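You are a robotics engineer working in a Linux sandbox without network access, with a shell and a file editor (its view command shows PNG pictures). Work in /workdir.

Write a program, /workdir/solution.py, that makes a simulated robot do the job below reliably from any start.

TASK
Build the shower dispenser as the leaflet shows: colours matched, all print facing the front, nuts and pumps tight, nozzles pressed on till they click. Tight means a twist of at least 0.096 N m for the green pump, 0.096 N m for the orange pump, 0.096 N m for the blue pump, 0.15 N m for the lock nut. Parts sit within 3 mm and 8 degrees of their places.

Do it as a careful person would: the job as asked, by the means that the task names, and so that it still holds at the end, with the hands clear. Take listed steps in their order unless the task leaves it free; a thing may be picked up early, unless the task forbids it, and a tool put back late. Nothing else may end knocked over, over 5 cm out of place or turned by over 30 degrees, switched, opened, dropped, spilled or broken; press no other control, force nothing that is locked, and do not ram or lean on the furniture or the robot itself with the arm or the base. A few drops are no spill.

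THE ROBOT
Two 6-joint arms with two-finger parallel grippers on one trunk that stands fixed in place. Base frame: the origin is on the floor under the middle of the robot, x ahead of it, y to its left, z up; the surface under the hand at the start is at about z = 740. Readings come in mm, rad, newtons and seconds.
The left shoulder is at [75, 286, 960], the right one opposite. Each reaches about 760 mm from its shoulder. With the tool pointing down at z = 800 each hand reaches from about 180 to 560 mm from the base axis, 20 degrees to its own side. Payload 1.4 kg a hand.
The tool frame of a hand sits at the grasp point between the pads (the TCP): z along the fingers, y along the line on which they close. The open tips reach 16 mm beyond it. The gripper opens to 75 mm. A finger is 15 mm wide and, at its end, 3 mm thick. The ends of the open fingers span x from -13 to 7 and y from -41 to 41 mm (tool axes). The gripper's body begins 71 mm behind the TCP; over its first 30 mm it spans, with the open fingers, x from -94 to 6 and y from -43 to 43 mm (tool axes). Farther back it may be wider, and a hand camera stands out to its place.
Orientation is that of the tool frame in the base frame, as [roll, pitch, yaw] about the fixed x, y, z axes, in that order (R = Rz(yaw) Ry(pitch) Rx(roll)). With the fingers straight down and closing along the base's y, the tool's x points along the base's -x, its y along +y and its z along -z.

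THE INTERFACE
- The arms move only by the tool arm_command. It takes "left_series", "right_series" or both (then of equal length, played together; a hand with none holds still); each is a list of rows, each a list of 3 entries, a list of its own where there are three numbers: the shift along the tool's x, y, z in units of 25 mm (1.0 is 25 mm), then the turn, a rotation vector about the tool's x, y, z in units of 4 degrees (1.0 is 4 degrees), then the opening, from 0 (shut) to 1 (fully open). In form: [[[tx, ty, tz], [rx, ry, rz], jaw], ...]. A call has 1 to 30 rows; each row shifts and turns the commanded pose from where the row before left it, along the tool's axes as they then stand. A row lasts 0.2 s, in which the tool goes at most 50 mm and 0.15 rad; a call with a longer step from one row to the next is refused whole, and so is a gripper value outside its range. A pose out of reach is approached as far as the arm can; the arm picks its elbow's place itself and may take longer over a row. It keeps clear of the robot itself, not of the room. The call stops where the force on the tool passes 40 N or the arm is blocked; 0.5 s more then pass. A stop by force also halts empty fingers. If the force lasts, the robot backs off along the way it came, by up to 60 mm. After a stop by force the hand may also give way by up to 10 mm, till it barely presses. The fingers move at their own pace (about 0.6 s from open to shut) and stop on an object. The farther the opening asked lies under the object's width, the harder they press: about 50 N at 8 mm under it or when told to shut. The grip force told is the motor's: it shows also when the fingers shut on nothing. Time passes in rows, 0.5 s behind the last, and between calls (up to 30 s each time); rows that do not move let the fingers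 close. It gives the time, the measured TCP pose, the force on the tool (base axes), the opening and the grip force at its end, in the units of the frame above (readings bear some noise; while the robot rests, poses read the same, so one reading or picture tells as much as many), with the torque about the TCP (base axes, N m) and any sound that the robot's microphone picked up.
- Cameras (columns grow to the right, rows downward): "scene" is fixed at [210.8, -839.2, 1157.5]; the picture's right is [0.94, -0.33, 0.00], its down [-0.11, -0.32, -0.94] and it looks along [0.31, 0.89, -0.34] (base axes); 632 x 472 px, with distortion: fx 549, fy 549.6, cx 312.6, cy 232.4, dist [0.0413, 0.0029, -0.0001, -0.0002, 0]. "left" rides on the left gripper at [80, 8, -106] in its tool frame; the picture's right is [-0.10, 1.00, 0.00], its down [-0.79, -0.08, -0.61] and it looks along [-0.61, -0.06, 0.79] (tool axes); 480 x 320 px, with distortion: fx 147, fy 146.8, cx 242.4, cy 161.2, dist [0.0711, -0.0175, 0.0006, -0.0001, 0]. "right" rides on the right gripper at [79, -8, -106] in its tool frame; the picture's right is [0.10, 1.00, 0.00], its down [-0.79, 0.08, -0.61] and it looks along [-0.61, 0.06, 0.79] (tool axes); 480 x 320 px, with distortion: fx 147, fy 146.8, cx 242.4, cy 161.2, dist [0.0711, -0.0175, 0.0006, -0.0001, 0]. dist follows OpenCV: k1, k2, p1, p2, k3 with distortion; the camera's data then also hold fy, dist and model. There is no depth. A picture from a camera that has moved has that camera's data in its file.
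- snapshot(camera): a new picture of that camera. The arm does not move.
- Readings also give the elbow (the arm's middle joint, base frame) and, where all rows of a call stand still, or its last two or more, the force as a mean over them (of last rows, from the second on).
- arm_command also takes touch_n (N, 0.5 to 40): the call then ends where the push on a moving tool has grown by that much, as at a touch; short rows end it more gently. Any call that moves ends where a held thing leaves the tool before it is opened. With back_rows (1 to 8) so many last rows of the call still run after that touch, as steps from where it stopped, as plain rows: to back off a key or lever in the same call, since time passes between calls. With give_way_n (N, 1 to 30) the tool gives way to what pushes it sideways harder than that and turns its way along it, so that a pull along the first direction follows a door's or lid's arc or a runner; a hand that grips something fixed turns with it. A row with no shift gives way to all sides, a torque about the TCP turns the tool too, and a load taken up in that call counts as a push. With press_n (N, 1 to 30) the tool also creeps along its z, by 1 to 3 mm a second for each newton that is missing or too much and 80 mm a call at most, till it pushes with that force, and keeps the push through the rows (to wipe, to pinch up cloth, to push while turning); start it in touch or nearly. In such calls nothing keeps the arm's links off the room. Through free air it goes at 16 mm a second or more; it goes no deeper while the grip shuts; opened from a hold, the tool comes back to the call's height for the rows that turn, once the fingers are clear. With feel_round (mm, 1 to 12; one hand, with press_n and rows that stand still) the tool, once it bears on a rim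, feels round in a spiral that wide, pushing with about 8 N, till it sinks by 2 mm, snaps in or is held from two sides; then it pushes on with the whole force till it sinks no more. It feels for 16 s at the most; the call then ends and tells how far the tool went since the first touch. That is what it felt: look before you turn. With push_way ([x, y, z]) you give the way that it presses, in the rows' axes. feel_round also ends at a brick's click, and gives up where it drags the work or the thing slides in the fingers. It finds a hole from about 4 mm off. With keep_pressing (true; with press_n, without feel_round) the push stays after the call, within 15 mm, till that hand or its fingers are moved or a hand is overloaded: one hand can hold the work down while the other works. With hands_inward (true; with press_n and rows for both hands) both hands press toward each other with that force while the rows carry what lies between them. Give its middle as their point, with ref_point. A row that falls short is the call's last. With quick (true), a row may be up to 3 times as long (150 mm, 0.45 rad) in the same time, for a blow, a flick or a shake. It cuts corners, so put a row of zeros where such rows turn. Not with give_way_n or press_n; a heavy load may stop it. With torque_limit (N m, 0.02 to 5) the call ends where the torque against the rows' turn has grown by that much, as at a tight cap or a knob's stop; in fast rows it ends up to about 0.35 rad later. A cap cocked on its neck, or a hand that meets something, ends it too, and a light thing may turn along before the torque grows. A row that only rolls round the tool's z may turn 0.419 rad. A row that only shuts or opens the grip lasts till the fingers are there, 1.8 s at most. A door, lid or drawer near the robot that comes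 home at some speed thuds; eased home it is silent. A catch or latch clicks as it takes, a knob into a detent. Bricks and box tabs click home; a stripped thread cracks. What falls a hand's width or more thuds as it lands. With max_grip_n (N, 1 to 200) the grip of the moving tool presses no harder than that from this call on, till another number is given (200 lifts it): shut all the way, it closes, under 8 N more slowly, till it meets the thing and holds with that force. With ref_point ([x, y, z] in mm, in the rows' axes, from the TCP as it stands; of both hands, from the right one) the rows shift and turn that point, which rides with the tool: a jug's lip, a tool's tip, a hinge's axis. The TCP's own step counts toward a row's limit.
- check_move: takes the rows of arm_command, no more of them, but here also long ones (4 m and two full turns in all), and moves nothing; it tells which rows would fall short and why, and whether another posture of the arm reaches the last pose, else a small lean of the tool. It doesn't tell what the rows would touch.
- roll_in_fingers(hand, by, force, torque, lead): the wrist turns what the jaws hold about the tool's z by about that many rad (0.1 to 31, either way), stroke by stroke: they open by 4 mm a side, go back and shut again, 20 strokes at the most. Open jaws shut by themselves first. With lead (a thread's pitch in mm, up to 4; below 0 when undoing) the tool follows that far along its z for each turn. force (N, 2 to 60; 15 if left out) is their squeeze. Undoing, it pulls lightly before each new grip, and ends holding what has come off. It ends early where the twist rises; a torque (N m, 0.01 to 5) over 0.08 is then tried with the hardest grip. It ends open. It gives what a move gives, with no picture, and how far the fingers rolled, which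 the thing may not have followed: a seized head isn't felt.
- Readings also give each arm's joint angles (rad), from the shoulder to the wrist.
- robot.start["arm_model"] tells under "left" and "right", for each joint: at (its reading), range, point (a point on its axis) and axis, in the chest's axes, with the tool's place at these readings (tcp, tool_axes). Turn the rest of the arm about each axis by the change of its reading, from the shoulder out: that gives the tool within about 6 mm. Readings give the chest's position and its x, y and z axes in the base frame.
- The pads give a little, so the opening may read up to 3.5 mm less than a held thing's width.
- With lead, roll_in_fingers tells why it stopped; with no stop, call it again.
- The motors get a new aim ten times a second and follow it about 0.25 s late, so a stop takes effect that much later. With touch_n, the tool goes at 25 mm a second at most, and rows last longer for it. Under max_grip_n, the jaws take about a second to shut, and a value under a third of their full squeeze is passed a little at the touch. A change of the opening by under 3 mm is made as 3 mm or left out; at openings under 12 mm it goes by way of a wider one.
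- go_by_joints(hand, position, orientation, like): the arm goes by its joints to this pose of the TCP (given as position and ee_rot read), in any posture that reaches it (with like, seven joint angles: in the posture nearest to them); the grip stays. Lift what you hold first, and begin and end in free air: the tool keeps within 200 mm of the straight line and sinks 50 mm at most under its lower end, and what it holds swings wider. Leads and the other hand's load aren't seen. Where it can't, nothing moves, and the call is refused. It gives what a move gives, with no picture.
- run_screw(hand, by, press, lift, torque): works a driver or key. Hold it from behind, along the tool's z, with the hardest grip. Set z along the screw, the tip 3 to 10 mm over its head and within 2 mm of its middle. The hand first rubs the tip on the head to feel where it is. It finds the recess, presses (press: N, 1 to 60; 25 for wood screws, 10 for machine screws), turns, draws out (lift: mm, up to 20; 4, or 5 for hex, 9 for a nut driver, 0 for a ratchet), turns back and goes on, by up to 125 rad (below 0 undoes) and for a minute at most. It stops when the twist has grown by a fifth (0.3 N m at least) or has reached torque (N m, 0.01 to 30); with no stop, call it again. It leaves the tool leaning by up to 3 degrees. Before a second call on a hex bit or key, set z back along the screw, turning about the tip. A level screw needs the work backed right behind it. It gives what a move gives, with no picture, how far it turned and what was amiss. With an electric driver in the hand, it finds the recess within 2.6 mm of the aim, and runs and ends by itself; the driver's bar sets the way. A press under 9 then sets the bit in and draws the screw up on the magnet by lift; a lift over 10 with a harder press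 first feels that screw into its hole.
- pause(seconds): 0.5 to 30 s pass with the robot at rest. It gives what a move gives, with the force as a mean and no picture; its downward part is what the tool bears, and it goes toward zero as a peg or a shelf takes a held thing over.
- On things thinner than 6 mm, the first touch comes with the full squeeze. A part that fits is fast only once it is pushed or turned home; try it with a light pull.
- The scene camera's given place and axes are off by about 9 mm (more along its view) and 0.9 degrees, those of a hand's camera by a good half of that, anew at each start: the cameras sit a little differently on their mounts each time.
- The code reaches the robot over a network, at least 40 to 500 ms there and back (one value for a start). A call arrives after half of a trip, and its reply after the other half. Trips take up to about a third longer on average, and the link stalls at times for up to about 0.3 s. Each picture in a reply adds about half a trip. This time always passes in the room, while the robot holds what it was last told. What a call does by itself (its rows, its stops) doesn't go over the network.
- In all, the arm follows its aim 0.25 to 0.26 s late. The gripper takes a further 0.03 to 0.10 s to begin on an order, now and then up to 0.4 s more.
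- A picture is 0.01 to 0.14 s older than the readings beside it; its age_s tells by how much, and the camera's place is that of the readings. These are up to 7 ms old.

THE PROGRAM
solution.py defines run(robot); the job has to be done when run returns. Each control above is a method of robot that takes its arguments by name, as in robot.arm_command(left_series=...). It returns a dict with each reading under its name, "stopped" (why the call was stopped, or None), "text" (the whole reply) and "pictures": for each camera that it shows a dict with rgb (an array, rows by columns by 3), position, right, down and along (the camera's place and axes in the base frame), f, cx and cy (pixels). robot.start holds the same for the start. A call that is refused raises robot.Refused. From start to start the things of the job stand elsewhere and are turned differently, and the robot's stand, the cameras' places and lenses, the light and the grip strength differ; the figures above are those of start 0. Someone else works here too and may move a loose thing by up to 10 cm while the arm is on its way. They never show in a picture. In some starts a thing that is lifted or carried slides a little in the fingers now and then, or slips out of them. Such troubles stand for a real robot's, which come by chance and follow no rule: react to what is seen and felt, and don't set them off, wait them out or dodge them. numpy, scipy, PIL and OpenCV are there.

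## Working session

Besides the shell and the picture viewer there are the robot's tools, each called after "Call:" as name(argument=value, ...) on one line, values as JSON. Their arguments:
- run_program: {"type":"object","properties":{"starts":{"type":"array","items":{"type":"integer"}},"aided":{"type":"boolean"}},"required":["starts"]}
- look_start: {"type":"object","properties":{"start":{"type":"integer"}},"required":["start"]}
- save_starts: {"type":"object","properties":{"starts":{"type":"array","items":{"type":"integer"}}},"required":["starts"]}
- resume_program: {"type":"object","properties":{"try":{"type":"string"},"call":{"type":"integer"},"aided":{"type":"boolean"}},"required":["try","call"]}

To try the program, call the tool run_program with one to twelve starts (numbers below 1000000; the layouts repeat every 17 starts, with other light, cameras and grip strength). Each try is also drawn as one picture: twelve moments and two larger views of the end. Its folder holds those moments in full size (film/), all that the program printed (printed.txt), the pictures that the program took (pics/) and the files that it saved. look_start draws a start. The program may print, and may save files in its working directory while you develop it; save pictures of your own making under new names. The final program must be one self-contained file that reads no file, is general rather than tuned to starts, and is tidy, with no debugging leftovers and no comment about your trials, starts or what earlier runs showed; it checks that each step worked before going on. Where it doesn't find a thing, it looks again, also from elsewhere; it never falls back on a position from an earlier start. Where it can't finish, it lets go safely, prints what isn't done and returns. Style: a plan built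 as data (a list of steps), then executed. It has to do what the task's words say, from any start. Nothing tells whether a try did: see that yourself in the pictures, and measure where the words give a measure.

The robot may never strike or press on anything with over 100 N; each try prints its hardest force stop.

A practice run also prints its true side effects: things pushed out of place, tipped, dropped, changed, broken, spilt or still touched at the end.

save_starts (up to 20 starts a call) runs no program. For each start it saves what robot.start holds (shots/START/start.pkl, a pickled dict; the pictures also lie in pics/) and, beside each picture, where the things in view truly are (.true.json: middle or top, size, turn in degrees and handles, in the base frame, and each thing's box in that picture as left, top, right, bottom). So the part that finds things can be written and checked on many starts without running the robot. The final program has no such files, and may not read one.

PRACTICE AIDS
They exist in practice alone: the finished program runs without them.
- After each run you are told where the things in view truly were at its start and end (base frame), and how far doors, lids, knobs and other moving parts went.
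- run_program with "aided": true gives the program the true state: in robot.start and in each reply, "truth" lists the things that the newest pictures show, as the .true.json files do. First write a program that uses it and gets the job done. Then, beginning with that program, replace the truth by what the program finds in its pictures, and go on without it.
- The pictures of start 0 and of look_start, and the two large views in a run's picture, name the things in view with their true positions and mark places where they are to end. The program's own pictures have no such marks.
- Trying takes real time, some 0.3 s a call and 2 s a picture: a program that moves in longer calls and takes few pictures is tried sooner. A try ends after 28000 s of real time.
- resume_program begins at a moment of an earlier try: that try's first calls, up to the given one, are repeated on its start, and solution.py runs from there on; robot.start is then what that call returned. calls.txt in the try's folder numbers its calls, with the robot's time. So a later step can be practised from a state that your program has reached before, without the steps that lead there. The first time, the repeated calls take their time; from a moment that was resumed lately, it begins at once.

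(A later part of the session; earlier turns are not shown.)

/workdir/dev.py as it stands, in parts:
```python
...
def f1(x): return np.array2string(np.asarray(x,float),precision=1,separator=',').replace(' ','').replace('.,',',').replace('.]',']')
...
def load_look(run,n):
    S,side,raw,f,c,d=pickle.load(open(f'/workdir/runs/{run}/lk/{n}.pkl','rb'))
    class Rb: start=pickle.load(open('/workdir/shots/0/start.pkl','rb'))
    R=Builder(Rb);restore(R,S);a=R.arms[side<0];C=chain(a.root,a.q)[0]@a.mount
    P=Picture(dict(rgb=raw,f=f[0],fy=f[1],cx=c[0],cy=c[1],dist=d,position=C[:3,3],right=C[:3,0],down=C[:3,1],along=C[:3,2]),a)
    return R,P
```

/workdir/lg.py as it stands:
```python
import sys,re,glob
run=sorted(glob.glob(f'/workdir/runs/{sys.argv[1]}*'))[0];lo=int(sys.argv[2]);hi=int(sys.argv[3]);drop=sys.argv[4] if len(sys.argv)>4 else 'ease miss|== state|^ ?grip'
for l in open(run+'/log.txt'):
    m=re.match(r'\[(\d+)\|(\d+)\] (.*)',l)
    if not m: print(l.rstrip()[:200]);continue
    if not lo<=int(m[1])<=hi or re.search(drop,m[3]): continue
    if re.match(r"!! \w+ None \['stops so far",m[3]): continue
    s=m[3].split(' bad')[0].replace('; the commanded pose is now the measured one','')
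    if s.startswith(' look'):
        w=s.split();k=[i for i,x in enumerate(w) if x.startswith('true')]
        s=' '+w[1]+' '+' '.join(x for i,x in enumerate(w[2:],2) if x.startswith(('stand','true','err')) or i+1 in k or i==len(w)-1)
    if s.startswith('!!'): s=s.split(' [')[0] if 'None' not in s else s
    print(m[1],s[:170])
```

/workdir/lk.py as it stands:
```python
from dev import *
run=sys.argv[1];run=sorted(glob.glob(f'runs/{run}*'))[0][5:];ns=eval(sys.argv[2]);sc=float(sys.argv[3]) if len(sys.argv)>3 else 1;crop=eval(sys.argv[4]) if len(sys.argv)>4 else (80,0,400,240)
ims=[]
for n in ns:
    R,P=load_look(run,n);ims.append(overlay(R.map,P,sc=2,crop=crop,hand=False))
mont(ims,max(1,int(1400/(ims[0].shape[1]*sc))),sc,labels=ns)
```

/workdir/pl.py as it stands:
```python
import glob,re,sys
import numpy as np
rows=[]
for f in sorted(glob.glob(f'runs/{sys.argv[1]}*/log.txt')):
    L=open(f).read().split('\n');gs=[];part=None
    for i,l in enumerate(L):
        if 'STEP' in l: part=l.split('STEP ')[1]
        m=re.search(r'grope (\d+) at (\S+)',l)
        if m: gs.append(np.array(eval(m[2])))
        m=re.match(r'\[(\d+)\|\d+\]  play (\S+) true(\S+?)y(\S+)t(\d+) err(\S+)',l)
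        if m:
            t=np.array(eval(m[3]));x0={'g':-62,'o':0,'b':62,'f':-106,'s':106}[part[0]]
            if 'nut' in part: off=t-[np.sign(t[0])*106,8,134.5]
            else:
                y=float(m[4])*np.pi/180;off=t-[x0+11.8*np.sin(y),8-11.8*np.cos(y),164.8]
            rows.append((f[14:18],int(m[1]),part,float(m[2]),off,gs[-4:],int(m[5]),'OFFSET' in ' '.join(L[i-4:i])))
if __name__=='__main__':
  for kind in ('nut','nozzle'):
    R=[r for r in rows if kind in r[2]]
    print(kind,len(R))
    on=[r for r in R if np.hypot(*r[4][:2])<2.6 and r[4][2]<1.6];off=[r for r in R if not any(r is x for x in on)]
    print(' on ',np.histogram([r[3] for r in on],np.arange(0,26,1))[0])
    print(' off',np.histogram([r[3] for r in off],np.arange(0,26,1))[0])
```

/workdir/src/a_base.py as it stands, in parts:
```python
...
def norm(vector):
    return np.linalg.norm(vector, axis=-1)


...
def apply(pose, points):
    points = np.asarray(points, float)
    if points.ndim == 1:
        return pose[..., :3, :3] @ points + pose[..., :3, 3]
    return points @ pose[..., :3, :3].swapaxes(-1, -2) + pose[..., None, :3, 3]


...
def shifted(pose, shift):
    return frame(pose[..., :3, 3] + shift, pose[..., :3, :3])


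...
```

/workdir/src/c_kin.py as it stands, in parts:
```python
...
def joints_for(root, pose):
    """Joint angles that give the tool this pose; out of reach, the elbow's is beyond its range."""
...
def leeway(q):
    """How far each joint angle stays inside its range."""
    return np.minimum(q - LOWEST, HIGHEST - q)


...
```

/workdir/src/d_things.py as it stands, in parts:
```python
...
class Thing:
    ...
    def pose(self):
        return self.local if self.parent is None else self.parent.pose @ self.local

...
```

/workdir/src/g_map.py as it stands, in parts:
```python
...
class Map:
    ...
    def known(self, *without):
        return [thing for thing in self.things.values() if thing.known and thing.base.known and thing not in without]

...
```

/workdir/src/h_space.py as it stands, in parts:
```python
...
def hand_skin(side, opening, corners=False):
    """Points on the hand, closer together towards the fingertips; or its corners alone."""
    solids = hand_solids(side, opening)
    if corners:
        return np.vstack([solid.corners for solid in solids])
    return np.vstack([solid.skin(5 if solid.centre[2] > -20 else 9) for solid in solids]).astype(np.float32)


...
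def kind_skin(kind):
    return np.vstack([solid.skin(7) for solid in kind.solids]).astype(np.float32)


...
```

```bash
cd /workdir && python3 - <<'E'
import sys;sys.argv=['x','035']
from pl import *
from collections import defaultdict
D=defaultdict(list)
for r in rows:
    if not r[7]: D[r[0],r[2]].append(r)
for k,v in D.items():
    lim=7 if 'nut' in k[1] else 10.5
    for i,r in enumerate(v):
        zs=np.array(r[5])[:3,2]
        if r[3]<lim and np.ptp(zs)<2.5: break
    if i or np.hypot(*r[4][:2])>2.6 or r[4][2]>1 or r[6]>2: print(k,i,[x[3] for x in v[:i+1]],r[4].round(1),'t',r[6])
print(len(D))
E
grep -h " press " runs/035*/log.txt | cut -c1-110 | head -40; for r in 1075 1080 1082; do grep -B12 -A4 " press " runs/035_start$r/log.txt | grep -o "^\[[0-9]*|\|.noz:[^ ]* true[^ ]* err[^ ]*\| press.....\| play.*" | grep -v '^\[' | tr '\n' ';' | cut -c1-900; echo; done
```

```text
('1072', 'blue nozzle') 0 [7.4] [ 0.3  0.7 -0.8] t 3
('1076', 'blue nozzle') 0 [8.0] [ 0.2 -0.1 -1.8] t 3
('1078', 'green nozzle') 0 [6.7] [ 0.3 -0.4 -2.8] t 3
('1078', 'blue nozzle') 0 [7.5] [ 0.2 -1.  -2.8] t 3
('1079', 'blue nozzle') 11 [23.1, 24.3, 20.2, 24.1, 18.6, 20.4, 18.3, 18.2, 20.6, 20.0, 18.1, 7.1] [-0.2 16.8  8.2] t 58
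('1082', 'blue nozzle') 0 [7.6] [-0.3 -0.1 -1.8] t 3
('1083', 'first nut') 2 [15.9, 9.1, 3.3] [0.  0.  0.5] t 0
('1083', 'orange nozzle') 2 [11.4, 18.3, 7.2] [ 0.1  0.8 -1.8] t 0
('1084', 'blue nozzle') 0 [8.2] [ 0.3 -0.5 -1.8] t 4
('1086', 'green nozzle') 1 [11.4, 7.6] [ 0.1 -0.1 -1.8] t 2
('1086', 'blue nozzle') 0 [8.1] [ 0.3 -0.4 -1.8] t 3
60
[775|1861]  press True soft 2.8 calls 7 [-3,1.2,-5.7] [0,1.2,0.1] [4.3,-0.6,21.2]
[621|1438]  press True soft 3.5 calls 7 [2.4,1.8,-5.7] [0.1,0,0.5] [-2.8,-0.7,21.7]
[718|1661]  press True soft 3.9 calls 7 [2.3,0.4,-5.6] [-0.1,0.1,-0.1] [-2.2,-1.4,21.9]
[749|1715]  press True soft 3.9 calls 8 [1.9,0.4,-5.7] [-0.2,-0.2,-0.2] [-3.3,1.1,27.3]
[574|1380]  press True soft 3.3 calls 7 [-0,-0.7,-5.3] [0.1,0.5,-0.2] [-2.4,1.4,21.7]
[662|1575]  press True soft 3.6 calls 8 [0.2,1.6,-5.5] [-0,0,0.1] [-0.9,-1.7,28.3]
[783|1860]  press True soft 3.2 calls 8 [0.2,1.2,-5.8] [-0,0.5,0.1] [-5.1,-2.2,27.2]
[662|1494]  press True soft 4.1 calls 8 [0.4,1.1,-6.2] [-0.3,0.2,0] [-5.8,-0.4,28.1]
[843|1899]  press True soft 3.5 calls 7 [1.8,1,-4] [-0,-0.3,0] [-4.8,-2.6,22.8]
[920|2046]  press True soft 3.1 calls 8 [1,0.7,-5.3] [-0.2,-0.2,-0] [-4,-1.4,26.9]
[553|1217]  press True soft 4.8 calls 6 [1.3,-0.7,-4] [0.1,0.2,-0.1] [-1.9,0.6,17.8]
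[923|2035]  press True soft 3.4 calls 8 [1.6,0.9,-5.7] [-0.1,0.1,-0] [-3.8,-1.2,26.5]
[1269|2805]  press True soft 3.1 calls 7 [1,0.1,-5] [0.1,-0.3,-0] [-3.8,-0.7,23]
[1008|2378]  press True soft 3.5 calls 6 [1.4,0,-4.8] [-0.1,-0.2,0.1] [-2.1,0.7,15.9]
[1191|2959]  press True soft 3.5 calls 6 [0.8,-1.1,-4.7] [-0.1,0.1,-0] [-3.8,1.2,14.5]
[1276|3150]  press True soft 4.3 calls 8 [2.1,-0.5,-5.7] [-0.5,-0.3,-0.2] [-2.9,0.4,26.1]
[511|1114]  press True soft 3.8 calls 7 [0.5,1.9,-5.3] [0.1,-0.1,0.1] [-2,-1.9,23.5]
[840|1822]  press True soft 3.4 calls 8 [0.1,1.5,-5.3] [-0,0,0.2] [-2.8,-1.3,27.9]
[1243|2718]  press True soft 2.8 calls 8 [-0.1,1.2,-5.9] [-0.2,-0.2,0.1] [-4,-1.2,25.4]
[570|1283]  press True soft 3.8 calls 7 [0.9,-0.2,-5.5] [-0.8,-0.1,0.2] [-3.4,0.4,23]
[966|2185]  press True soft 3.2 calls 8 [2,1.3,-5.6] [0,-0.4,0.1] [-3.1,-1.8,25.5]
[1117|2517]  press True soft 2.7 calls 7 [-0.2,0.5,-5.3] [-0.5,0.3,0.1] [0,0.5,20.9]
[731|1617]  press True soft 4.8 calls 7 [1.6,-1.7,-6.1] [-0.8,-0.1,-0.5] [-1.1,-0.1,21.6]
[1073|2377]  press True soft 3.3 calls 8 [2.9,-1,-7.1] [-0.6,-0,-0.3] [-2.2,-0.8,25.4]
[1242|2742]  press True soft 3.5 calls 7 [0.6,-0.2,-5.8] [-0.5,0.3,-0.2] [-3.1,-2.1,21.4]
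[665|1572]  press True soft 5.5 calls 7 [0.8,0.7,-4.4] [0,-0,-0.4] [-1.8,0.2,20.4]
[1020|2388]  press True soft 4.2 calls 7 [0.6,0.1,-5] [-0.1,0.3,-0] [-3.1,-0.7,21.7]
[1249|2922]  press True soft 3.4 calls 8 [0.8,1.2,-4.9] [0,0.1,0.2] [-1.7,0.1,27]
 play 7.7 true[-62.9,-4.1,164]y3t1 err[-0,1.2,-0.5]; play 6.9 true[-62,-2.1,163]y4t1 err[0.4,0.8,-0.3]; press True;onoz:.49 true[1.1,-5,167]y2t1 err[0.1,1.2,0.1]; play 7.0 true[0.1,-4,162]y2t1 err[-0.4,0.2,0.6]; press True;bnoz:.66 true[60.1,-2.9,178]y-6t2 err[0.7,0.8,0.3]; play 7.0 true[60.1,-2.9,163]y-6t3 err[1.8,0.6,-0.1]; press True;bnoz:.90 true[60.1,-2.9,157]y-6t2 err[1.4,-0.3,1.6];

onoz:.70 true[-0.1,-4,176]y7t1 err[-1.9,1.2,1.1]; play 7.0 true[0.9,-5,163]y7t1 err[-3.2,1.2,-0.3]; press True;bnoz:.52 true[61.9,-6.1,167]y-1t1 err[-0.1,0.6,0]; play 6.4 true[59.9,-6,163]y-1t2 err[1.8,1.4,-1.7]; press True;bnoz:.91 true[60.9,-4.1,157]y-2t2 err[0.6,0.8,-0.2];

gnoz:.64 true[-60,-3,179]y4t2 err[-2.3,-0.2,0.1]; play 6.8 true[-61,-1.1,163]y5t1 err[-1,-0.9,-0.1]; press True; play 7.7 true[1.1,-4,163]y3t2 err[-1.1,1.9,0.6]; play 7.0 true[1.1,-4,163]y3t2 err[-1.8,0.8,0.1]; press True;bnoz:.64 true[62.5,-4.7,179]y-4t2 err[-0.6,1.8,-0.6]; play 6.9 true[61.4,-3.7,163]y-4t2 err[-0.2,1.1,-0.6]; press True;bnoz:.80 true[61.4,-3.7,157]y-4t1 err[0.3,0.3,1.2];
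```

```bash
cd /workdir && grep -h TROUBLE runs/035_start10{72,81,76,80,83,84,86}/log.txt | grep -v "nozzle did not go in" | cut -c1-190; python3 lg.py 035_start1081 905 965 '== state|grope' | cut -c1-140 | head -50
```

```text
[1449|3400] TROUBLE blue nozzle the fingers did not get round the blue nozzle ['attempt', 'click_on', 'bring', 'fetch', 'take', 'take', 'close_on']
[1455|3414] TROUBLE orange nozzle the fingers did not get round the orange nozzle ['attempt', 'click_on', 'bring', 'fetch', 'take', 'take', 'close_on']
[1473|3460] TROUBLE orange nozzle the fingers did not get round the orange nozzle ['attempt', 'click_on', 'bring', 'fetch', 'take', 'take', 'close_on']
[1491|3509] TROUBLE orange nozzle the fingers did not get round the orange nozzle ['attempt', 'click_on', 'bring', 'fetch', 'take', 'take', 'close_on']
[1509|3553] TROUBLE blue nozzle the fingers did not get round the blue nozzle ['attempt', 'click_on', 'bring', 'fetch', 'take', 'take', 'close_on']
[135|266] TROUBLE orange nameplate the fingers did not close on the orange nameplate ['attempt', 'set_in', 'bring', 'fetch', 'take', 'take', 'close_on']
[848|1835] TROUBLE blue nozzle the fingers did not get round the blue nozzle ['attempt', 'click_on', 'bring', 'fetch', 'take', 'take', 'close_on']
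[865|1882] TROUBLE blue nozzle the fingers did not get round the blue nozzle ['attempt', 'click_on', 'bring', 'fetch', 'take', 'take', 'close_on']
[882|1929] TROUBLE blue nozzle the fingers did not get round the blue nozzle ['attempt', 'click_on', 'bring', 'fetch', 'take', 'take', 'close_on']
[137|348] TROUBLE green flask the green flask did not go in ['attempt', 'set_in', 'bring', 'insert', 'insert']
[169|430] TROUBLE green flask the arm was stopped: stopped in row 15 (left hand): the force on the tool passed its limit at 40 N (the readings are from after the stop); the commanded pose is
[278|634] TROUBLE green nameplate the green nameplate did not go all the way down ['attempt', 'set_in', 'push_home']
[193|463] TROUBLE green nameplate the green nameplate did not go in ['attempt', 'set_in', 'bring', 'slot_in', 'slot_in']
[231|562] TROUBLE green nameplate the green nameplate did not go in ['attempt', 'set_in', 'bring', 'slot_in', 'slot_in']
[303|732] TROUBLE orange nameplate the orange nameplate did not go all the way down ['attempt', 'set_in', 'push_home']
[1000|2228] TROUBLE orange nozzle the arm was stopped: stopped in row 9 (right hand): the arm was blocked; the commanded pose is now the measured one ['attempt', 'empty_hands', 'put_aside', 
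[1018|2254] TROUBLE blue nozzle the stand is not where it was ['attempt', 'click_on', 'bring', 'check_work']
[39|100] TROUBLE stand the fingers did not get round the stand ['attempt', 'slide_stand', 'slide_along', 'slide_along', 'close_on']
[59|152] TROUBLE stand the stand slipped out of the fingers ['attempt', 'slide_stand', 'slide_along', 'slide_along', 'drag_along', 'follow', 'send', 'call']
[52|122] TROUBLE green flask the fingers did not get round the green flask ['attempt', 'set_in', 'bring', 'fetch', 'take', 'take', 'close_on']
[722|1573] TROUBLE green nozzle the right arm cannot reach that far ['attempt', 'click_on', 'bring', 'insert', 'insert', 'line_up', 'settle', 'ease', 'ease', 'line']
[1181|2609] TROUBLE orange nozzle the right arm cannot reach that far ['attempt', 'click_on', 'bring', 'insert', 'insert', 'line_up', 'settle', 'ease', 'ease', 'line']
[1858|4121] TROUBLE green nozzle the stand is not where it was ['attempt', 'click_on', 'bring', 'check_work']
905  ease miss [-1.2,-0.7,1.5] [0.2,-0,-0] lag [2.9,10.9,-6.6,-2.9,-3.4,0.4]
907  grip [38] -> 37.9 0.1
909  r bnoz:.86 true[183.9,-50.8,9]y-27t0 err[1.5,-1.6,1.2]
909 take blue nozzle right [384.1,-235.6,740] head 6 pitch 20 w 21.2
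911  r bnoz:.82 true[183.9,-50.8,9]y-27t0 err[2,-1.4,1.2]
912  ease miss [-2,0.5,0.5] [-0,0.2,-0] lag [-2.5,4.5,-3.2,-5.6,0.5,2.6]
913  grip [0] -> 21.0 54.5
915  r bnoz:.64 true[183.9,-50.8,54]y-24t0 err[1.6,-0.5,0]
917  r stand:.83 bnoz:.72 true[60.1,-6,190]y-2t0 err[0.8,1.5,-0.5]
917 insert blue nozzle
918  ease miss [-0.6,0,-1] [-0,0.2,-0.1] lag [-0.3,-0.9,-2.4,0.8,-0.5,2]
919  r stand:.81 bnoz:.73 true[60.1,-6,178]y-2t1 err[1.4,1,-0.4]
920  ease miss [-1,-0.3,-0.6] [-0.1,0.1,-0.1] lag [-0.9,0.9,-5.6,1,1,3.4]
921  r stand:.85 bnoz:.74 true[61.1,-5.9,178]y-2t1 err[0.9,1.2,0.1]
922  ease miss [0.6,0.7,1.8] [-0,-0.1,0.1] lag [-2.2,-0.5,4.2,-4.6,1.9,1.5]
928  play 7.8 true[61.1,-2.9,164]y-2t1 err[1.9,1.2,-0.8]
933  play 7.7 true[61.1,-3.9,163]y-2t1 err[0.7,1.8,-0]
933  feel_on False [0,0,0] -5.9
935  ease miss [-2.2,-0.7,-11.3] [-0.6,1.2,0.2] lag [-1.5,-18.3,-18.4,9.8,-0.4,-0.6]
936  r stand:.81 bnoz:.65 true[63.1,-6.9,168]y-2t2 err[0.2,2,-0.3]
937  ease miss [-1.2,-0.7,-10.4] [-0.3,1.2,-0.1] lag [1.2,-18.9,-14.3,9,-3.5,3.5]
938  r stand:.80 bnoz:.67 true[62.1,-6.9,168]y-2t2 err[1,2,0.5]
939  ease miss [1.9,0.4,-1.5] [0.1,0,-0.2] lag [0.9,-7.7,1.6,3.4,-0.1,4.8]
940  r stand:.84 bnoz:.69 true[61.1,-3.9,178]y-3t1 err[0.1,1.9,-0.7]
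941  ease miss [-0.8,-0.7,-0.1] [-0,0.2,0.1] lag [1.5,-3.2,-2.4,-0.1,-2.1,1.2]
942  r stand:.84 bnoz:.69 true[62.1,-6.9,179]y-2t1 err[0.6,2.4,0.3]
943  ease miss [-0.8,-0.2,2.6] [0,-0.1,0] lag [0.5,2.9,-1.4,-3.6,-0.8,2.1]
949  play 8.3 true[62.1,-3.9,164]y-2t2 err[1.2,2.6,-0.3]
954  play 7.9 true[62.1,-3.9,164]y-2t2 err[1.8,2.1,-0.7]
954  feel_on False [0,0,0] -5.5
956  ease miss [-0.3,-0.2,0.2] [-0.2,0,0.2] lag [0.5,-4.1,0.1,-2.2,0.1,-0.6]
957  r stand:.82 bnoz:.71 true[61.1,-4.9,179]y-2t2 err[0.8,1.6,-0.1]
958  ease miss [0.8,0.1,1.6] [0.2,-0.2,-0] lag [1.8,-3,3.5,-2.3,-1.9,0.2]
959  r stand:.84 bnoz:.73 true[61.1,-3.9,181]y-3t2 err[0.6,2,-0.6]
960  ease miss [-0.5,-0.9,2.1] [0,0,-0.1] lag [3.1,1.1,3.7,-8,-1.9,1.4]
```

```bash
cd /workdir && python3 lg.py 035_start1081 842 905 '== state|grope' | cut -c1-140 | head -60; echo; python3 lg.py 035_start1072 1440 1475 '== state|grope' | cut -c1-140 | head -40
```

```text
842  grip [30] -> 30.0 0.1
844  r stand:.88 bpum:.86 true[60.9,8.1,91]y36t0 err[1.1,0.3,2.4]
844 STEP blue nozzle
844 take blue nozzle right [466.7,-207.6,740] head -28 pitch 10 w 21.2
846  r bnoz:.79 true[158.5,29.8,9]y3t0 err[2.4,-1.6,2.1]
847  ease miss [4.2,0.2,7.7] [-0,-1,-0.3] lag [-0.1,16,5.7,-4.7,4.7,4]
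848  ease miss [5.6,1,7.5] [-0,-1.6,-0.1] lag [-2,18.6,-0.4,9.6,6.4,2.8]
848 TROUBLE blue nozzle the fingers did not get round the blue nozzle ['attempt', 'click_on', 'bring', 'fetch', 'take', 'take', 'close_on']
848 STEP blue nozzle
849 search blue nozzle [456,-207.5,748.9]
851  r 
853  r 
855  r 
857  r 
859  r 
861  r 
861  found [455.6,-207.4,748.8] tilt 0 yaw -1 [0] true[158.5,29.8,9]y3t0 err[1.8,-0.9,1.5]
861 take blue nozzle right [467.3,-207.9,739.9] head -33 pitch 10 w 21.2
863  r bnoz:.82 true[158.5,29.8,9]y3t0 err[0.8,-0.9,1.3]
864  ease miss [3.4,1,6.8] [0.1,-0.9,-0.2] lag [-1,15.6,2,-1.2,1.8,5]
865  ease miss [4.4,0.3,6.6] [0.2,-1.3,-0.3] lag [1,17.1,-1.6,6.6,2,4.4]
865 TROUBLE blue nozzle the fingers did not get round the blue nozzle ['attempt', 'click_on', 'bring', 'fetch', 'take', 'take', 'close_on']
865 STEP blue nozzle
866 search blue nozzle [455.6,-206.6,748.8]
868  r 
870  r 
872  r 
874  r 
876  r 
878  r 
878  found [455.5,-207.5,748.9] tilt 0 yaw -1 [0] true[158.5,29.8,9]y3t0 err[1.7,-0.8,1.2]
878 take blue nozzle right [467.2,-208.1,740] head -33 pitch 10 w 21.2
880  r bnoz:.79 true[158.5,29.8,9]y3t0 err[0.6,-0.6,1.2]
881  ease miss [4.5,1.6,7.2] [0.2,-1.3,-0.3] lag [-1.7,17.7,0.1,4.7,1.4,6.5]
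882  ease miss [5.3,0.7,6.9] [0.2,-1.4,-0.4] lag [0.7,16.3,1.4,6.3,1.4,6]
882 TROUBLE blue nozzle the fingers did not get round the blue nozzle ['attempt', 'click_on', 'bring', 'fetch', 'take', 'take', 'close_on']
882 STEP blue nozzle
883 search blue nozzle [455.6,-206.5,748.8]
885  r 
887  r 
889  r 
891  r 
893  r 
895  r 
895  found [455.5,-207.6,748.9] tilt 0 yaw -1 [0] true[158.5,29.8,9]y3t0 err[1.8,-0.7,1.2]
895 take blue nozzle right [467.3,-208.1,740] head 28 pitch 50 w 21.2
897  r bnoz:.68 true[158.5,29.8,9]y3t0 err[2.3,-1.5,1.1]
898  ease miss [0.6,-0,3.4] [0.2,-0.6,-0.3] lag [-0.1,9.8,-7.4,9.8,2.1,4.8]
899  ease miss [0.5,-0,0.3] [0,-0.2,-0.3] lag [-0.9,5.6,-6.5,13.5,5.1,6.9]
900  grip [0] -> 21.0 54.2
902  r bnoz:.74 true[160.5,28.8,52]y3t1 err[1.2,-1.2,0.3]
902 set_down blue nozzle [385.2,-235.4,740] -120 0
904  r bnoz:.70 true[183.9,-51.8,35]y-26t4 err[0.2,-1.9,1.3]
905  ease miss [-1.2,-0.7,1.5] [0.2,-0,-0] lag [2.9,10.9,-6.6,-2.9,-3.4,0.4]

1440  ease miss [2.1,-4.9,7.2] [-0.2,0.1,-0.2] lag [11.9,14.3,20.3,-36,1.1,-8.3]
1442  grip [37.7] -> 37.7 0.0
1444  r bnoz:.98 true[183.9,-79.4,9]y-12t0 err[-0.4,-2.2,2.1]
1444 take blue nozzle right [391.7,-360,740] head 16 pitch 20 w 21.2
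1446  r bnoz:.74 true[183.9,-79.4,9]y-12t0 err[-0,-2.8,2]
1448  ease miss [1.5,-3.2,9.2] [-0.2,0.1,-0.3] lag [6.4,22.8,18.3,-41.9,3.4,-2.3]
1449  ease miss [0.3,-4.2,7.9] [-0.1,0.3,-0.2] lag [11.4,18.5,18.9,-44.5,0.2,-8.1]
1449 TROUBLE blue nozzle the fingers did not get round the blue nozzle ['attempt', 'click_on', 'bring', 'fetch', 'take', 'take', 'close_on']
1449 STEP orange nozzle
1450 take orange nozzle right [355.9,-293.6,739.9] head -45 pitch 10 w 21.2
1452  r onoz:.82 true[105.3,-95.1,9]y-44t0 err[-0.9,-1.6,1.8]
1454  ease miss [0.7,-4.5,7] [-0,0.4,-0.1] lag [14.7,16.2,16.1,-37.5,-1,-12.3]
1455  ease miss [4.6,-4.3,7.1] [0.1,0.1,-0.3] lag [14.9,8.7,28.8,-38.1,-2.4,-9.1]
1455 TROUBLE orange nozzle the fingers did not get round the orange nozzle ['attempt', 'click_on', 'bring', 'fetch', 'take', 'take', 'close_
1455 STEP orange nozzle
1456 search orange nozzle [346.2,-287,748.8]
1458  r 
1460  r 
1462  r 
1464  r 
1466  r 
1468  r 
1468  found [346.4,-287,748.9] tilt 0 yaw -43 [0] true[105.3,-95.1,9]y-44t0 err[-1.1,-1.5,1.7]
1468 take orange nozzle right [356.7,-292.7,740] head 1 pitch 30 w 21.2
1470  r onoz:.70 true[105.3,-95.1,9]y-44t0 err[-1.4,-2,1.7]
1472  ease miss [2.7,-3.2,6.4] [0.1,0.3,-0.1] lag [14,23.4,20.9,-48.9,-6.8,-9.9]
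1473  ease miss [0.9,-3.5,6.3] [0.1,0.6,-0.1] lag [15.5,26.3,18.4,-54.2,-8,-10.9]
1473 TROUBLE orange nozzle the fingers did not get round the orange nozzle ['attempt', 'click_on', 'bring', 'fetch', 'take', 'take', 'close_
1473 STEP orange nozzle
1474 search orange nozzle [345.8,-286.8,748.9]
```

```bash
cd /workdir && python3 lg.py 035_start1076 70 200 '== state|ease miss' | cut -c1-125 | head -100
```

```text
70  r stand:.84
70  slid est [448.2,-45.7] -92 true [448,-45,740] -92
70 STEP green flask
70 take green flask left [269.5,158,740.3] head 21 pitch 25 w 22.9
73  l gfla:.80 true[-197.7,-185,65]y83t0 err[0.9,-0.8,0.9]
75  grip [0] -> 22.9 50.2
77  l gfla:.81 true[-200.7,-183.1,111]y83t1 err[0.4,-0.3,1.4]
79  l stand:.89 gfla:.62 true[-63.3,8.8,113]y0t1 err[-0.2,0.2,0.1]
79 insert green flask
81  l stand:.88 gfla:.65 true[-62.4,10.8,105]y0t1 err[0.7,-0.2,-0.6]
83  l stand:.88 gfla:.52 true[-63.3,7.8,100]y5t1 err[1.2,0.3,-0.7]
85  grope 25 at [-60.8,10.9,24.7] miss [1.2,2.9,0.8] [0.4,-0.3,-0.1]
86  grope 25 at [-59.9,8.7,24] miss [2.1,0.7,0.1] [0.2,-0.4,0]
86  feel_in False [0,0,0] -1.4
89  l stand:.88 gfla:.00 true[-63.3,7.8,99]y5t2 err[0.6,-0.6,-1.4]
91  l stand:.89 gfla:.00 true[-63.4,9.8,102]y5t2 err[0.3,-1.2,-1.7]
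93  l stand:.89 gfla:.00 true[-61.3,7.9,101]y6t2 err[0,-0.7,-1.6]
95  grope 25 at [-63.6,5.7,23.5] miss [-1.6,-2.3,-0.4] [-0.7,0.1,0.1]
96  grope 25 at [-59.5,10.9,23.3] miss [2.5,2.9,-0.6] [0.6,-0.6,-0.5]
96  feel_in False [0,0,0] -2.1
99  l stand:.90 gfla:.47 true[-60.5,11.9,103]y6t3 err[1,-0.7,-0.9]
101  l stand:.88 gfla:.48 true[-63.3,8.8,101]y6t1 err[1.3,-0.2,-0.9]
103  grope 25 at [-61.9,10.2,23.8] miss [0.1,0.9,-0.1] [0.1,0,0]
104  grope 25 at [-59.2,10.9,23.6] miss [2.8,1.6,-0.3] [0.2,-0.3,0.2]
104  feel_in False [0,1.3,0] -1.8
107  l stand:.88 gfla:.50 true[-62.3,6.8,102]y6t2 err[0.1,-1.2,-1.7]
109  l stand:.88 gfla:.50 true[-62.3,7.8,100]y6t3 err[-0.4,-2,-0.9]
111  l stand:.88 gfla:.00 true[-62.3,8.8,103]y6t3 err[-0.5,-1.6,-0.9]
113  grope 25 at [-61,6.3,23.9] miss [1,-0.4,0] [0.1,-0.3,0]
114  grope 25 at [-57.6,9.4,23.6] miss [4.4,2.7,-0.3] [0.7,-0.4,-0.4]
114  feel_in False [-0,-1.3,-0] -1.8
117  l stand:.90 gfla:.00 true[-58.4,11,104]y6t4 err[-1.3,-1.8,-2.4]
119  l stand:.89 gfla:.47 true[-59.3,6.9,100]y6t4 err[-1.1,-1.9,-1.4]
121  l stand:.89 gfla:.00 true[-59.4,9.9,104]y5t4 err[-1.4,-1.6,-1.8]
123  grope 25 at [-59.7,8.6,23.8] miss [1,0.6,-0.1] [0.1,0.1,-0.1]
124  grope 25 at [-58.4,6.1,23.4] miss [2.3,-1.9,-0.5] [-0.3,-0.1,-0]
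124  feel_in False [1.3,0,0] -2.0
127  l stand:.88 gfla:.00 true[-61.4,10.9,102]y6t4 err[-1,-2.1,-3]
129  l stand:.90 gfla:.00 true[-61.4,10.9,106]y6t4 err[-1.2,-2.1,-2.7]
131  l stand:.88 gfla:.48 true[-63.3,6.8,99]y6t3 err[-1.3,-1.5,-1.3]
133  l stand:.89 gfla:.00 true[-62.4,9.8,103]y6t3 err[-0.8,-1.6,-1]
135  grope 25 at [-62.7,12.2,24.2] miss [0.6,4.2,0.3] [0.4,0,-0.2]
136  grope 25 at [-60.2,12.2,24.1] miss [3.1,4.2,0.2] [0.7,-0.4,-0.2]
136  feel_in False [-1.3,-0,-0] -1.3
137 TROUBLE green flask the green flask did not go in ['attempt', 'set_in', 'bring', 'insert', 'insert']
137 STEP green flask
140  l stand:.90 gfla:.00 true[-58.4,10,114]y6t4 err[-1.2,-2,-1.8]
140 insert green flask
142  l stand:.90 gfla:.00 true[-59.4,10.9,104]y6t4 err[-1.2,-2.5,-0.9]
144  l stand:.88 gfla:.00 true[-61.5,11.9,100]y6t4 err[-1.3,-2.5,-1.1]
146  l stand:.87 gfla:.47 true[-62.3,8.8,101]y6t3 err[-1.7,-3.1,-1.6]
148  l stand:.89 gfla:.47 true[-60.3,8.9,99]y6t4 err[-2.9,-2.6,-1.5]
150  grope 25 at [-61.3,10.1,24.4] miss [0.7,2.1,0.5] [0.6,-0.1,0]
151  grope 25 at [-61,8.8,24.4] miss [1,0.8,0.5] [0.2,-0.2,-0.2]
151  feel_in False [0,0,0] -1.0
154  l stand:.89 gfla:.00 true[-59.5,11.9,102]y5t5 err[-2,-2.9,-1.3]
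156  l stand:.90 gfla:.00 true[-55.5,12.1,104]y5t5 err[-2.9,-3.5,-1.6]
158  l stand:.91 gfla:.00 true[-60.5,11.9,107]y6t5 err[-2.5,-3.3,-1.6]
160  l stand:.88 gfla:.00 true[-59.4,9.9,98]y6t5 err[-2.4,-3.2,-1]
162  grope 25 at [-62.6,9.4,24.4] miss [-0.6,1.4,0.5] [-0,0.2,-0.4]
163  grope 25 at [-61.9,10.7,24] miss [0.1,2.7,0.1] [0.1,0.1,-0.2]
163  feel_in False [0,0,0] -1.4
166  l stand:.88 gfla:.00 true[-58.5,13,101]y5t5 err[-3.5,-3.5,-1.5]
168  grope 25 at [-61.6,9.9,24.2] miss [0.4,0.6,0.3] [-0.1,-0.2,0]
169 !! arm_command stopped in row 15 (left hand): the force on the tool passed its limit at 40 N (the readings are from after
169 TROUBLE green flask the arm was stopped: stopped in row 15 (left hand): the force on the tool passed its limit at 40 N (t
169 STEP green flask
169  rebase 7 1
172 set_down green flask [330.3,129.9,740] -60 0
174  l gfla:.00 true[-167.8,-121.9,92]y38t5 err[-0.5,-4.3,-0.1]
177  grip [39.6] -> 39.2 0.0
179  l gfla:.75 true[-165.2,-112.8,65]y35t0 err[1.4,-0.3,1.1]
179 take green flask left [340.7,122.7,740] head -12 pitch 25 w 22.9
181  l gfla:.76 true[-165.2,-112.8,65]y35t0 err[1.1,-0.1,0.9]
184  grip [0] -> 22.6 50.1
186  l gfla:.75 true[-164.2,-110.8,109]y35t0 err[1.4,-0.3,1.4]
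188  l stand:.85 gfla:.64 true[-62.3,7.8,112]y0t0 err[-0.1,-0.3,0.3]
188 insert green flask
190  l stand:.83 gfla:.61 true[-63.3,6.8,100]y-1t0 err[0.5,-1.1,0.7]
192  l stand:.85 gfla:.64 true[-59.4,9.9,102]y-1t0 err[-0.3,-0.7,0.1]
194  l stand:.81 gfla:.46 true[-64.3,6.8,95]y0t1 err[0.3,-0.6,0.3]
196  l stand:.84 gfla:.65 true[-61.4,9.9,105]y-1t2 err[0.7,0.2,-0.6]
198  grope 25 at [-62.7,5.7,21.8] miss [-0.7,-2.3,-2.1] [-0.5,0.3,0.1]
199  l stand:.82 gfla:.53 true[-63.3,7.8,87]y0t1 err[0.6,-1.2,-0.1]
199  feel_in True [0,0,0] -3.5
```

```bash
cd /workdir && cat > ds.py <<'E'
import glob,re,sys
import numpy as np
for f in sorted(glob.glob('runs/035*/log.txt')+glob.glob('runs/031*/log.txt')):
    out=[]
    for l in open(f):
        m=re.match(r'\[(\d+)\|\d+\]  ease miss (\S+) (\S+) lag (\S+)',l)
        if m:
            a,r=np.array(eval(m[2])),np.array(eval(m[3]))
            out.append((int(m[1]),a,r))
    A=np.array([o[1] for o in out]);n=[o[0] for o in out]
    if len(A)<12: continue
    med=np.array([np.median(A[i:i+10],0) for i in range(len(A)-9)]);bad=np.linalg.norm(med,axis=1)>3.5
    if bad.any():
        e=np.flatnonzero(np.diff(np.r_[0,bad,0])).reshape(-1,2)
        print(f[5:18],[(n[a],n[b+8],med[a:b].mean(0).round().tolist()) for a,b in e if b-a>2][:5])
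E
python3 ds.py | cut -c1-250; grep "ease miss" runs/035_start1072/log.txt | awk -F'[[|]' '$2>1180 && $2<1445' | cut -c1-90 | awk 'NR%3==0'
```

```text
031_start1055 [(294, 351, [-2.0, -1.0, -3.0])]
031_start1057 [(353, 397, [-0.0, 0.0, 4.0]), (369, 440, [-1.0, 0.0, 4.0]), (512, 568, [-1.0, -0.0, 4.0])]
031_start1066 [(517, 607, [1.0, -1.0, 5.0])]
031_start1067 [(65, 186, [1.0, -0.0, 4.0])]
031_start1068 [(563, 651, [3.0, 1.0, 12.0])]
035_start1072 [(789, 896, [-1.0, -1.0, -10.0]), (1316, 1509, [4.0, -2.0, 11.0])]
035_start1075 [(596, 676, [-3.0, -0.0, -10.0])]
035_start1076 [(693, 819, [3.0, 2.0, 9.0]), (858, 906, [-2.0, -0.0, -11.0])]
035_start1078 [(583, 726, [2.0, 1.0, 11.0]), (713, 852, [1.0, 1.0, 10.0]), (901, 958, [1.0, -0.0, -6.0]), (1054, 1194, [-1.0, -1.0, 10.0])]
035_start1079 [(429, 489, [-1.0, -1.0, -5.0]), (518, 546, [-1.0, -1.0, -4.0]), (774, 854, [-1.0, 0.0, -10.0]), (903, 968, [-2.0, 0.0, -6.0]), (1040, 1186, [-1.0, 1.0, -11.0])]
035_start1080 [(1215, 1292, [-3.0, 0.0, -9.0]), (1254, 1313, [-2.0, 0.0, -7.0])]
035_start1081 [(537, 668, [-0.0, -0.0, -12.0]), (668, 803, [1.0, 1.0, -13.0]), (820, 918, [4.0, 0.0, 6.0]), (943, 1047, [-0.0, -1.0, -11.0]), (1047, 1182, [-0.0, -1.0, -12.0])]
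035_start1082 [(577, 713, [1.0, -0.0, 11.0]), (709, 850, [2.0, 1.0, 9.0]), (840, 941, [-1.0, -0.0, -10.0]), (983, 1104, [-1.0, -0.0, -11.0])]
035_start1083 [(646, 748, [-0.0, 0.0, -10.0]), (1090, 1168, [1.0, 0.0, -10.0])]
035_start1084 [(553, 685, [-3.0, -1.0, -10.0]), (693, 836, [2.0, 1.0, 10.0]), (836, 956, [1.0, -0.0, 10.0]), (954, 1057, [-2.0, -1.0, -7.0]), (1051, 1127, [1.0, 1.0, 5.0])]
035_start1086 [(580, 753, [1.0, 1.0, 7.0]), (749, 889, [2.0, 1.0, 6.0]), (887, 990, [-1.0, 1.0, -11.0]), (1042, 1118, [1.0, 1.0, 4.0]), (1120, 1178, [-1.0, -0.0, -6.0])]
[1189|2796]  ease miss [-0.5,-2.3,1.1] [-0,0.2,-0.1] lag [12,-5.5,18,-20.1,-2.2,-11.9]
[1206|2838]  ease miss [-0.4,-2.3,-2.3] [-0.2,0.3,-0.3] lag [10.7,-8.5,11.5,-8.6,3.2,-9.3]
[1212|2848]  ease miss [-0.2,-1.4,-1.5] [-0.2,0.1,-0.3] lag [8.2,-11,11.8,-7.8,2.7,-8.6]
[1229|2890]  ease miss [0.2,-2.8,1.6] [0,-0.1,-0.4] lag [13.3,-1.6,16.5,-13.3,-0.5,-11.7]
[1235|2900]  ease miss [-1.7,-1.9,1.8] [-0.1,0.1,-0.2] lag [9.8,-0.3,14.6,-19,2,-9.1]
[1252|2943]  ease miss [0.4,-1.2,1.9] [-0,-0.1,-0.2] lag [9.1,-4.2,20.1,-15.2,-0.3,-10.9]
[1269|2986]  ease miss [-1.4,-2,-0.6] [-0.2,0.4,-0.4] lag [9.2,-6.3,16.5,-18.7,2.4,-7.5]
[1275|2995]  ease miss [-2.8,-1,0.8] [0.2,0.3,-0] lag [9.2,1,9.7,-16.6,-3.7,-9.6]
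[1292|3038]  ease miss [-1.3,-1.7,5.4] [-0.1,-0.2,-0.1] lag [8.4,-0.4,17.1,-24,0.6,-10.8]
[1312|3084]  ease miss [0.5,-4.1,5.5] [-0.1,0.2,0.1] lag [10.3,0.7,21.5,-26.1,-2,-11.9]
[1318|3094]  ease miss [-0.9,-1.8,0.3] [-0.1,0.4,-0.2] lag [10.1,-2.3,17.5,-19.7,-1.8,-10.
[1335|3136]  ease miss [-4.1,-0.9,-9.6] [-0.2,1.6,-0.3] lag [7.4,-26.5,-8.8,-6.5,-4.6,-4.5
[1341|3147]  ease miss [3.4,-0.8,12.7] [0.1,-1.7,-0] lag [7.7,4.3,14,-17.2,0.2,-9.1]
[1358|3189]  ease miss [4.4,-1.1,14.6] [0,-1.7,-0.2] lag [8.5,-1.6,28.9,-27.6,1.5,-8]
[1375|3232]  ease miss [5.2,-1.5,10.1] [0,-1.2,-0.2] lag [11.1,-13.4,27.8,-23,-1.5,-9]
[1381|3243]  ease miss [4.3,-1.4,11.6] [0.2,-1.2,-0.2] lag [11.2,-8.3,27.1,-25.9,-3.2,-8.1
[1398|3286]  ease miss [3.5,-1.7,11] [0.1,-1,-0.1] lag [11.7,-8.7,25.4,-27.5,-3.9,-10.3]
[1404|3296]  ease miss [5.1,-1.7,13] [0.3,-1.6,-0.3] lag [12.7,-2.7,24.4,-22.1,-3.6,-7.2]
[1421|3339]  ease miss [4.7,-3.2,9.7] [0.2,-1.3,-0.1] lag [16.8,-8.5,19.3,-17,-6.3,-15.7]
[1440|3387]  ease miss [2.1,-4.9,7.2] [-0.2,0.1,-0.2] lag [11.9,14.3,20.3,-36,1.1,-8.3]
```

```bash
cd /workdir && cat src/h_space.py | sed -n 1,75p; sed -n 200,249p src/d_things.py; cat > tc.py <<'E'
from lay import *
from dev import load_look
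R,P=load_look('035_start1081',863);t=R.things['blue nozzle'];a=R.arms[1]
T=shifted(a.pose,-HOVER*Z);print(f1(a.pose[:3,3]),a.q.round(2),leeway(a.joints_for(T)).round(2))
pts=hand_skin(a.side,38)
for dz in (0,7):
  W=apply(shifted(T,dz*Z),pts)
  for th in R.map.known():
    if th is t: continue
    d=norm(W[:,None]-apply(th.pose,kind_skin(th.kind))[None]).min(1)
    if d.min()<25: print(dz,th.name,d.min().round(1),pts[d.argmin()].round(),W[d.argmin()].round())
E
python3 tc.py; python3 lk.py 035_start1081 "[846,863]" 1 "(0,0,480,320)"
```

```text
# ---------------------------------------------------------------- free space

PLATFORM_EDGE, PLATFORM_TOP = 168.0, 865.0


@functools.lru_cache(40)
def hand_skin(side, opening, corners=False):
    """Points on the hand, closer together towards the fingertips; or its corners alone."""
    solids = hand_solids(side, opening)
    if corners:
        return np.vstack([solid.corners for solid in solids])
    return np.vstack([solid.skin(5 if solid.centre[2] > -20 else 9) for solid in solids]).astype(np.float32)


@functools.cache
def kind_skin(kind):
    return np.vstack([solid.skin(7) for solid in kind.solids]).astype(np.float32)


class Space:
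    """A height map of the things on the table, widened by several margins."""
    CELL, CORNER, CELLS = 2.0, np.array([60.0, -760.0]), np.array([450, 760])
    MARGINS = np.array([1, 3, 6, 10, 16, 50])

    def __init__(self, things):
        height = np.zeros(self.CELLS, np.float32)
        height[:int((PLATFORM_EDGE - self.CORNER[0]) / self.CELL)] = PLATFORM_TOP
        for thing in things:
            for solid in thing.kind.solids:
                self.stamp(height, solid, thing.pose)
        self.maps = []
        for margin in self.MARGINS:
            disc = cv2.getStructuringElement(cv2.MORPH_ELLIPSE, [2 * int(margin / self.CELL) + 1] * 2)
            self.maps.append(cv2.dilate(height, disc) + np.float32(margin))
        self.maps = np.array(self.maps).reshape(len(self.MARGINS), -1)

    def stamp(self, height, solid, pose):
        corners = (apply(pose, solid.corners)[:, :2] - self.CORNER) / self.CELL
        low, high = np.clip([corners.min(0) - 1, corners.max(0) + 2], 0, self.CELLS).astype(int)
        cells = grid(np.arange(low[0], high[0]), np.arange(low[1], high[1]))
        planes = solid.planes @ inverse(pose)
        outside = ((cells + 0.5) * self.CELL + self.CORNER) @ planes[:, :2].T + planes[:, 3] - 0.8
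        level = -outside / np.where(np.abs(planes[:, 2]) < 1e-6, 1e-6, planes[:, 2])
        top = np.where(planes[:, 2] > -1e-6, level, np.inf).min(1)
        there = top > np.where(planes[:, 2] > -1e-6, TABLE, level).max(1)
        np.maximum.at(height, tuple(cells[there].T), top[there] - 0.8)

    def cells(self, points):
        cells = np.clip((points[..., :2] - self.CORNER) / self.CELL, 0, self.CELLS - 1).astype(np.int32)
        return cells[..., 0] * self.CELLS[1] + cells[..., 1]

    def room(self, poses, points):
        """For each pose, the widest margin that these points keep; 0 where they touch."""
        room = np.zeros(len(poses))
        for rows in np.array_split(np.arange(len(poses)), 1 + len(poses) // 200):
            placed = apply(poses[rows].astype(np.float32), points)
            cells, z = self.cells(placed), placed[..., 2]
            clear = z.min(1, initial=np.inf) > TABLE + 0.8
            for margin, height in zip(self.MARGINS[:-1], self.maps):
                clear[clear] = (z[clear] > height[cells[clear]]).all(1)
                room[rows[clear]] = margin
        return room

    def arm_room(self, arm, q, points):
        """The same for postures of an arm, with its wrist and forearm; the robot shuns itself by its own readings."""
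        tools, joints, _ = chain(arm.root, q)
        links = np.stack([joints[:, 4], joints[:, 3], joints[:, 2:4].mean(1)], 1)
        clear = (links[..., 2] > np.maximum(self.maps[-1][self.cells(links)], TABLE + 50)).all(1)
        clear &= norm((apply(tools, CAMERA) - arm.root)[:, :2]) > 92
        near = clear & (tools[:, 0, 3] < PLATFORM_EDGE + 200) & (tools[:, 2, 3] < PLATFORM_TOP + 60)
        placed = apply(tools[near].astype(np.float32), points)
        clear[near] = ((placed[..., 0] > PLATFORM_EDGE + 5) | (placed[..., 2] > PLATFORM_TOP + 5)).all(1)
        return self.room(arm.tool_at(q), points) * clear
    stalk = Solid([[x, 8 * side + y, z + rise] for x, z in ((-20, -108), (80, -118))
                   for y in (-5, 5) for rise in (-5, 5)], "black")
    return [*fingers, block("black", -44, 0, (-88, -71), 100, 86), rod("black", -44, 0, (-195, -88), 62),
            stalk, block("black", 86, 8 * side, (-128, -106), 20, 26)]


class Thing:
    """A thing of the job, placed in the room, in a hand or on another thing."""

    def __init__(self, name, kind, slot):
        self.name, self.kind, self.slot = name, kind, slot
        self.parent, self.local, self.known = None, frame((400, 0, TABLE)) @ spun(Z, -90), False
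        self.votes = np.zeros(len(kind.sign.twins) if kind.sign else 1)     # for each twin being the true one
        self.tried = []         # tool poses at which a hand has reached for it
        self.gripped = frame()  # its pose in the hand as that took it
        self.latched = False    # whether it was heard to click home

    @property
    def pose(self):
        return self.local if self.parent is None else self.parent.pose @ self.local

    @property
    def base(self):
        """The thing that it stands on in the end, or itself."""
        return self.parent.base if isinstance(self.parent, Thing) else self

    @property
    def middle(self):
        return apply(self.pose, self.kind.middle)

    @property
    def sure(self):
        """Whether it is known which way round the thing is."""
        return (self.votes[0] - self.votes[1:] > SURE).all()

    def turn_to(self, twin):
        """Takes this twin for the true one."""
        twins = self.kind.sign.twins
        order = np.abs((twins[twin] @ twins)[:, None] - twins).sum((2, 3)).argmin(1)
        self.local, self.gripped, self.votes = self.local @ twins[twin], self.gripped @ twins[twin], self.votes[order]

    def turn_like(self, pose):
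        """Takes the twin that lies most like this pose; a round thing on its side gets its own y upward."""
        if self.kind.sign:
            self.turn_to(norm(step_between(pose, self.pose @ self.kind.sign.twins)[:, 3:]).argmin())
        if self.kind.round and abs(self.pose[2, 2]) < 0.95:
            self.local = self.local @ frame(rotation=about(Z, np.arctan2(-self.pose[2, 0], self.pose[2, 1])))


def make_things(first_slot):
[464.5,-205.7,806.3] [ 0.19  0.73 -0.06 -0.76 -0.1  -0.83] [2.21 1.23 1.14 0.86 1.43 1.22]
0 stand 16.6 [ 7. 24. 10.] [ 473. -183.  750.]
0 bar 9.5 [  45.   -3. -109.] [ 410. -175.  861.]
0 second nut 22.1 [  33.   -3. -108.] [ 419. -181.  862.]
0 rack 2.4 [-85.  12. -71.] [ 531. -234.  846.]
7 stand 19.2 [ 7. 23. 13.] [ 473. -184.  754.]
7 bar 7.4 [  6.  26. -85.] [ 461. -173.  851.]
7 second nut 20.3 [  6.  31. -88.] [ 463. -168.  854.]
7 rack 3.7 [-93.  22. -50.] [ 546. -232.  834.]
```

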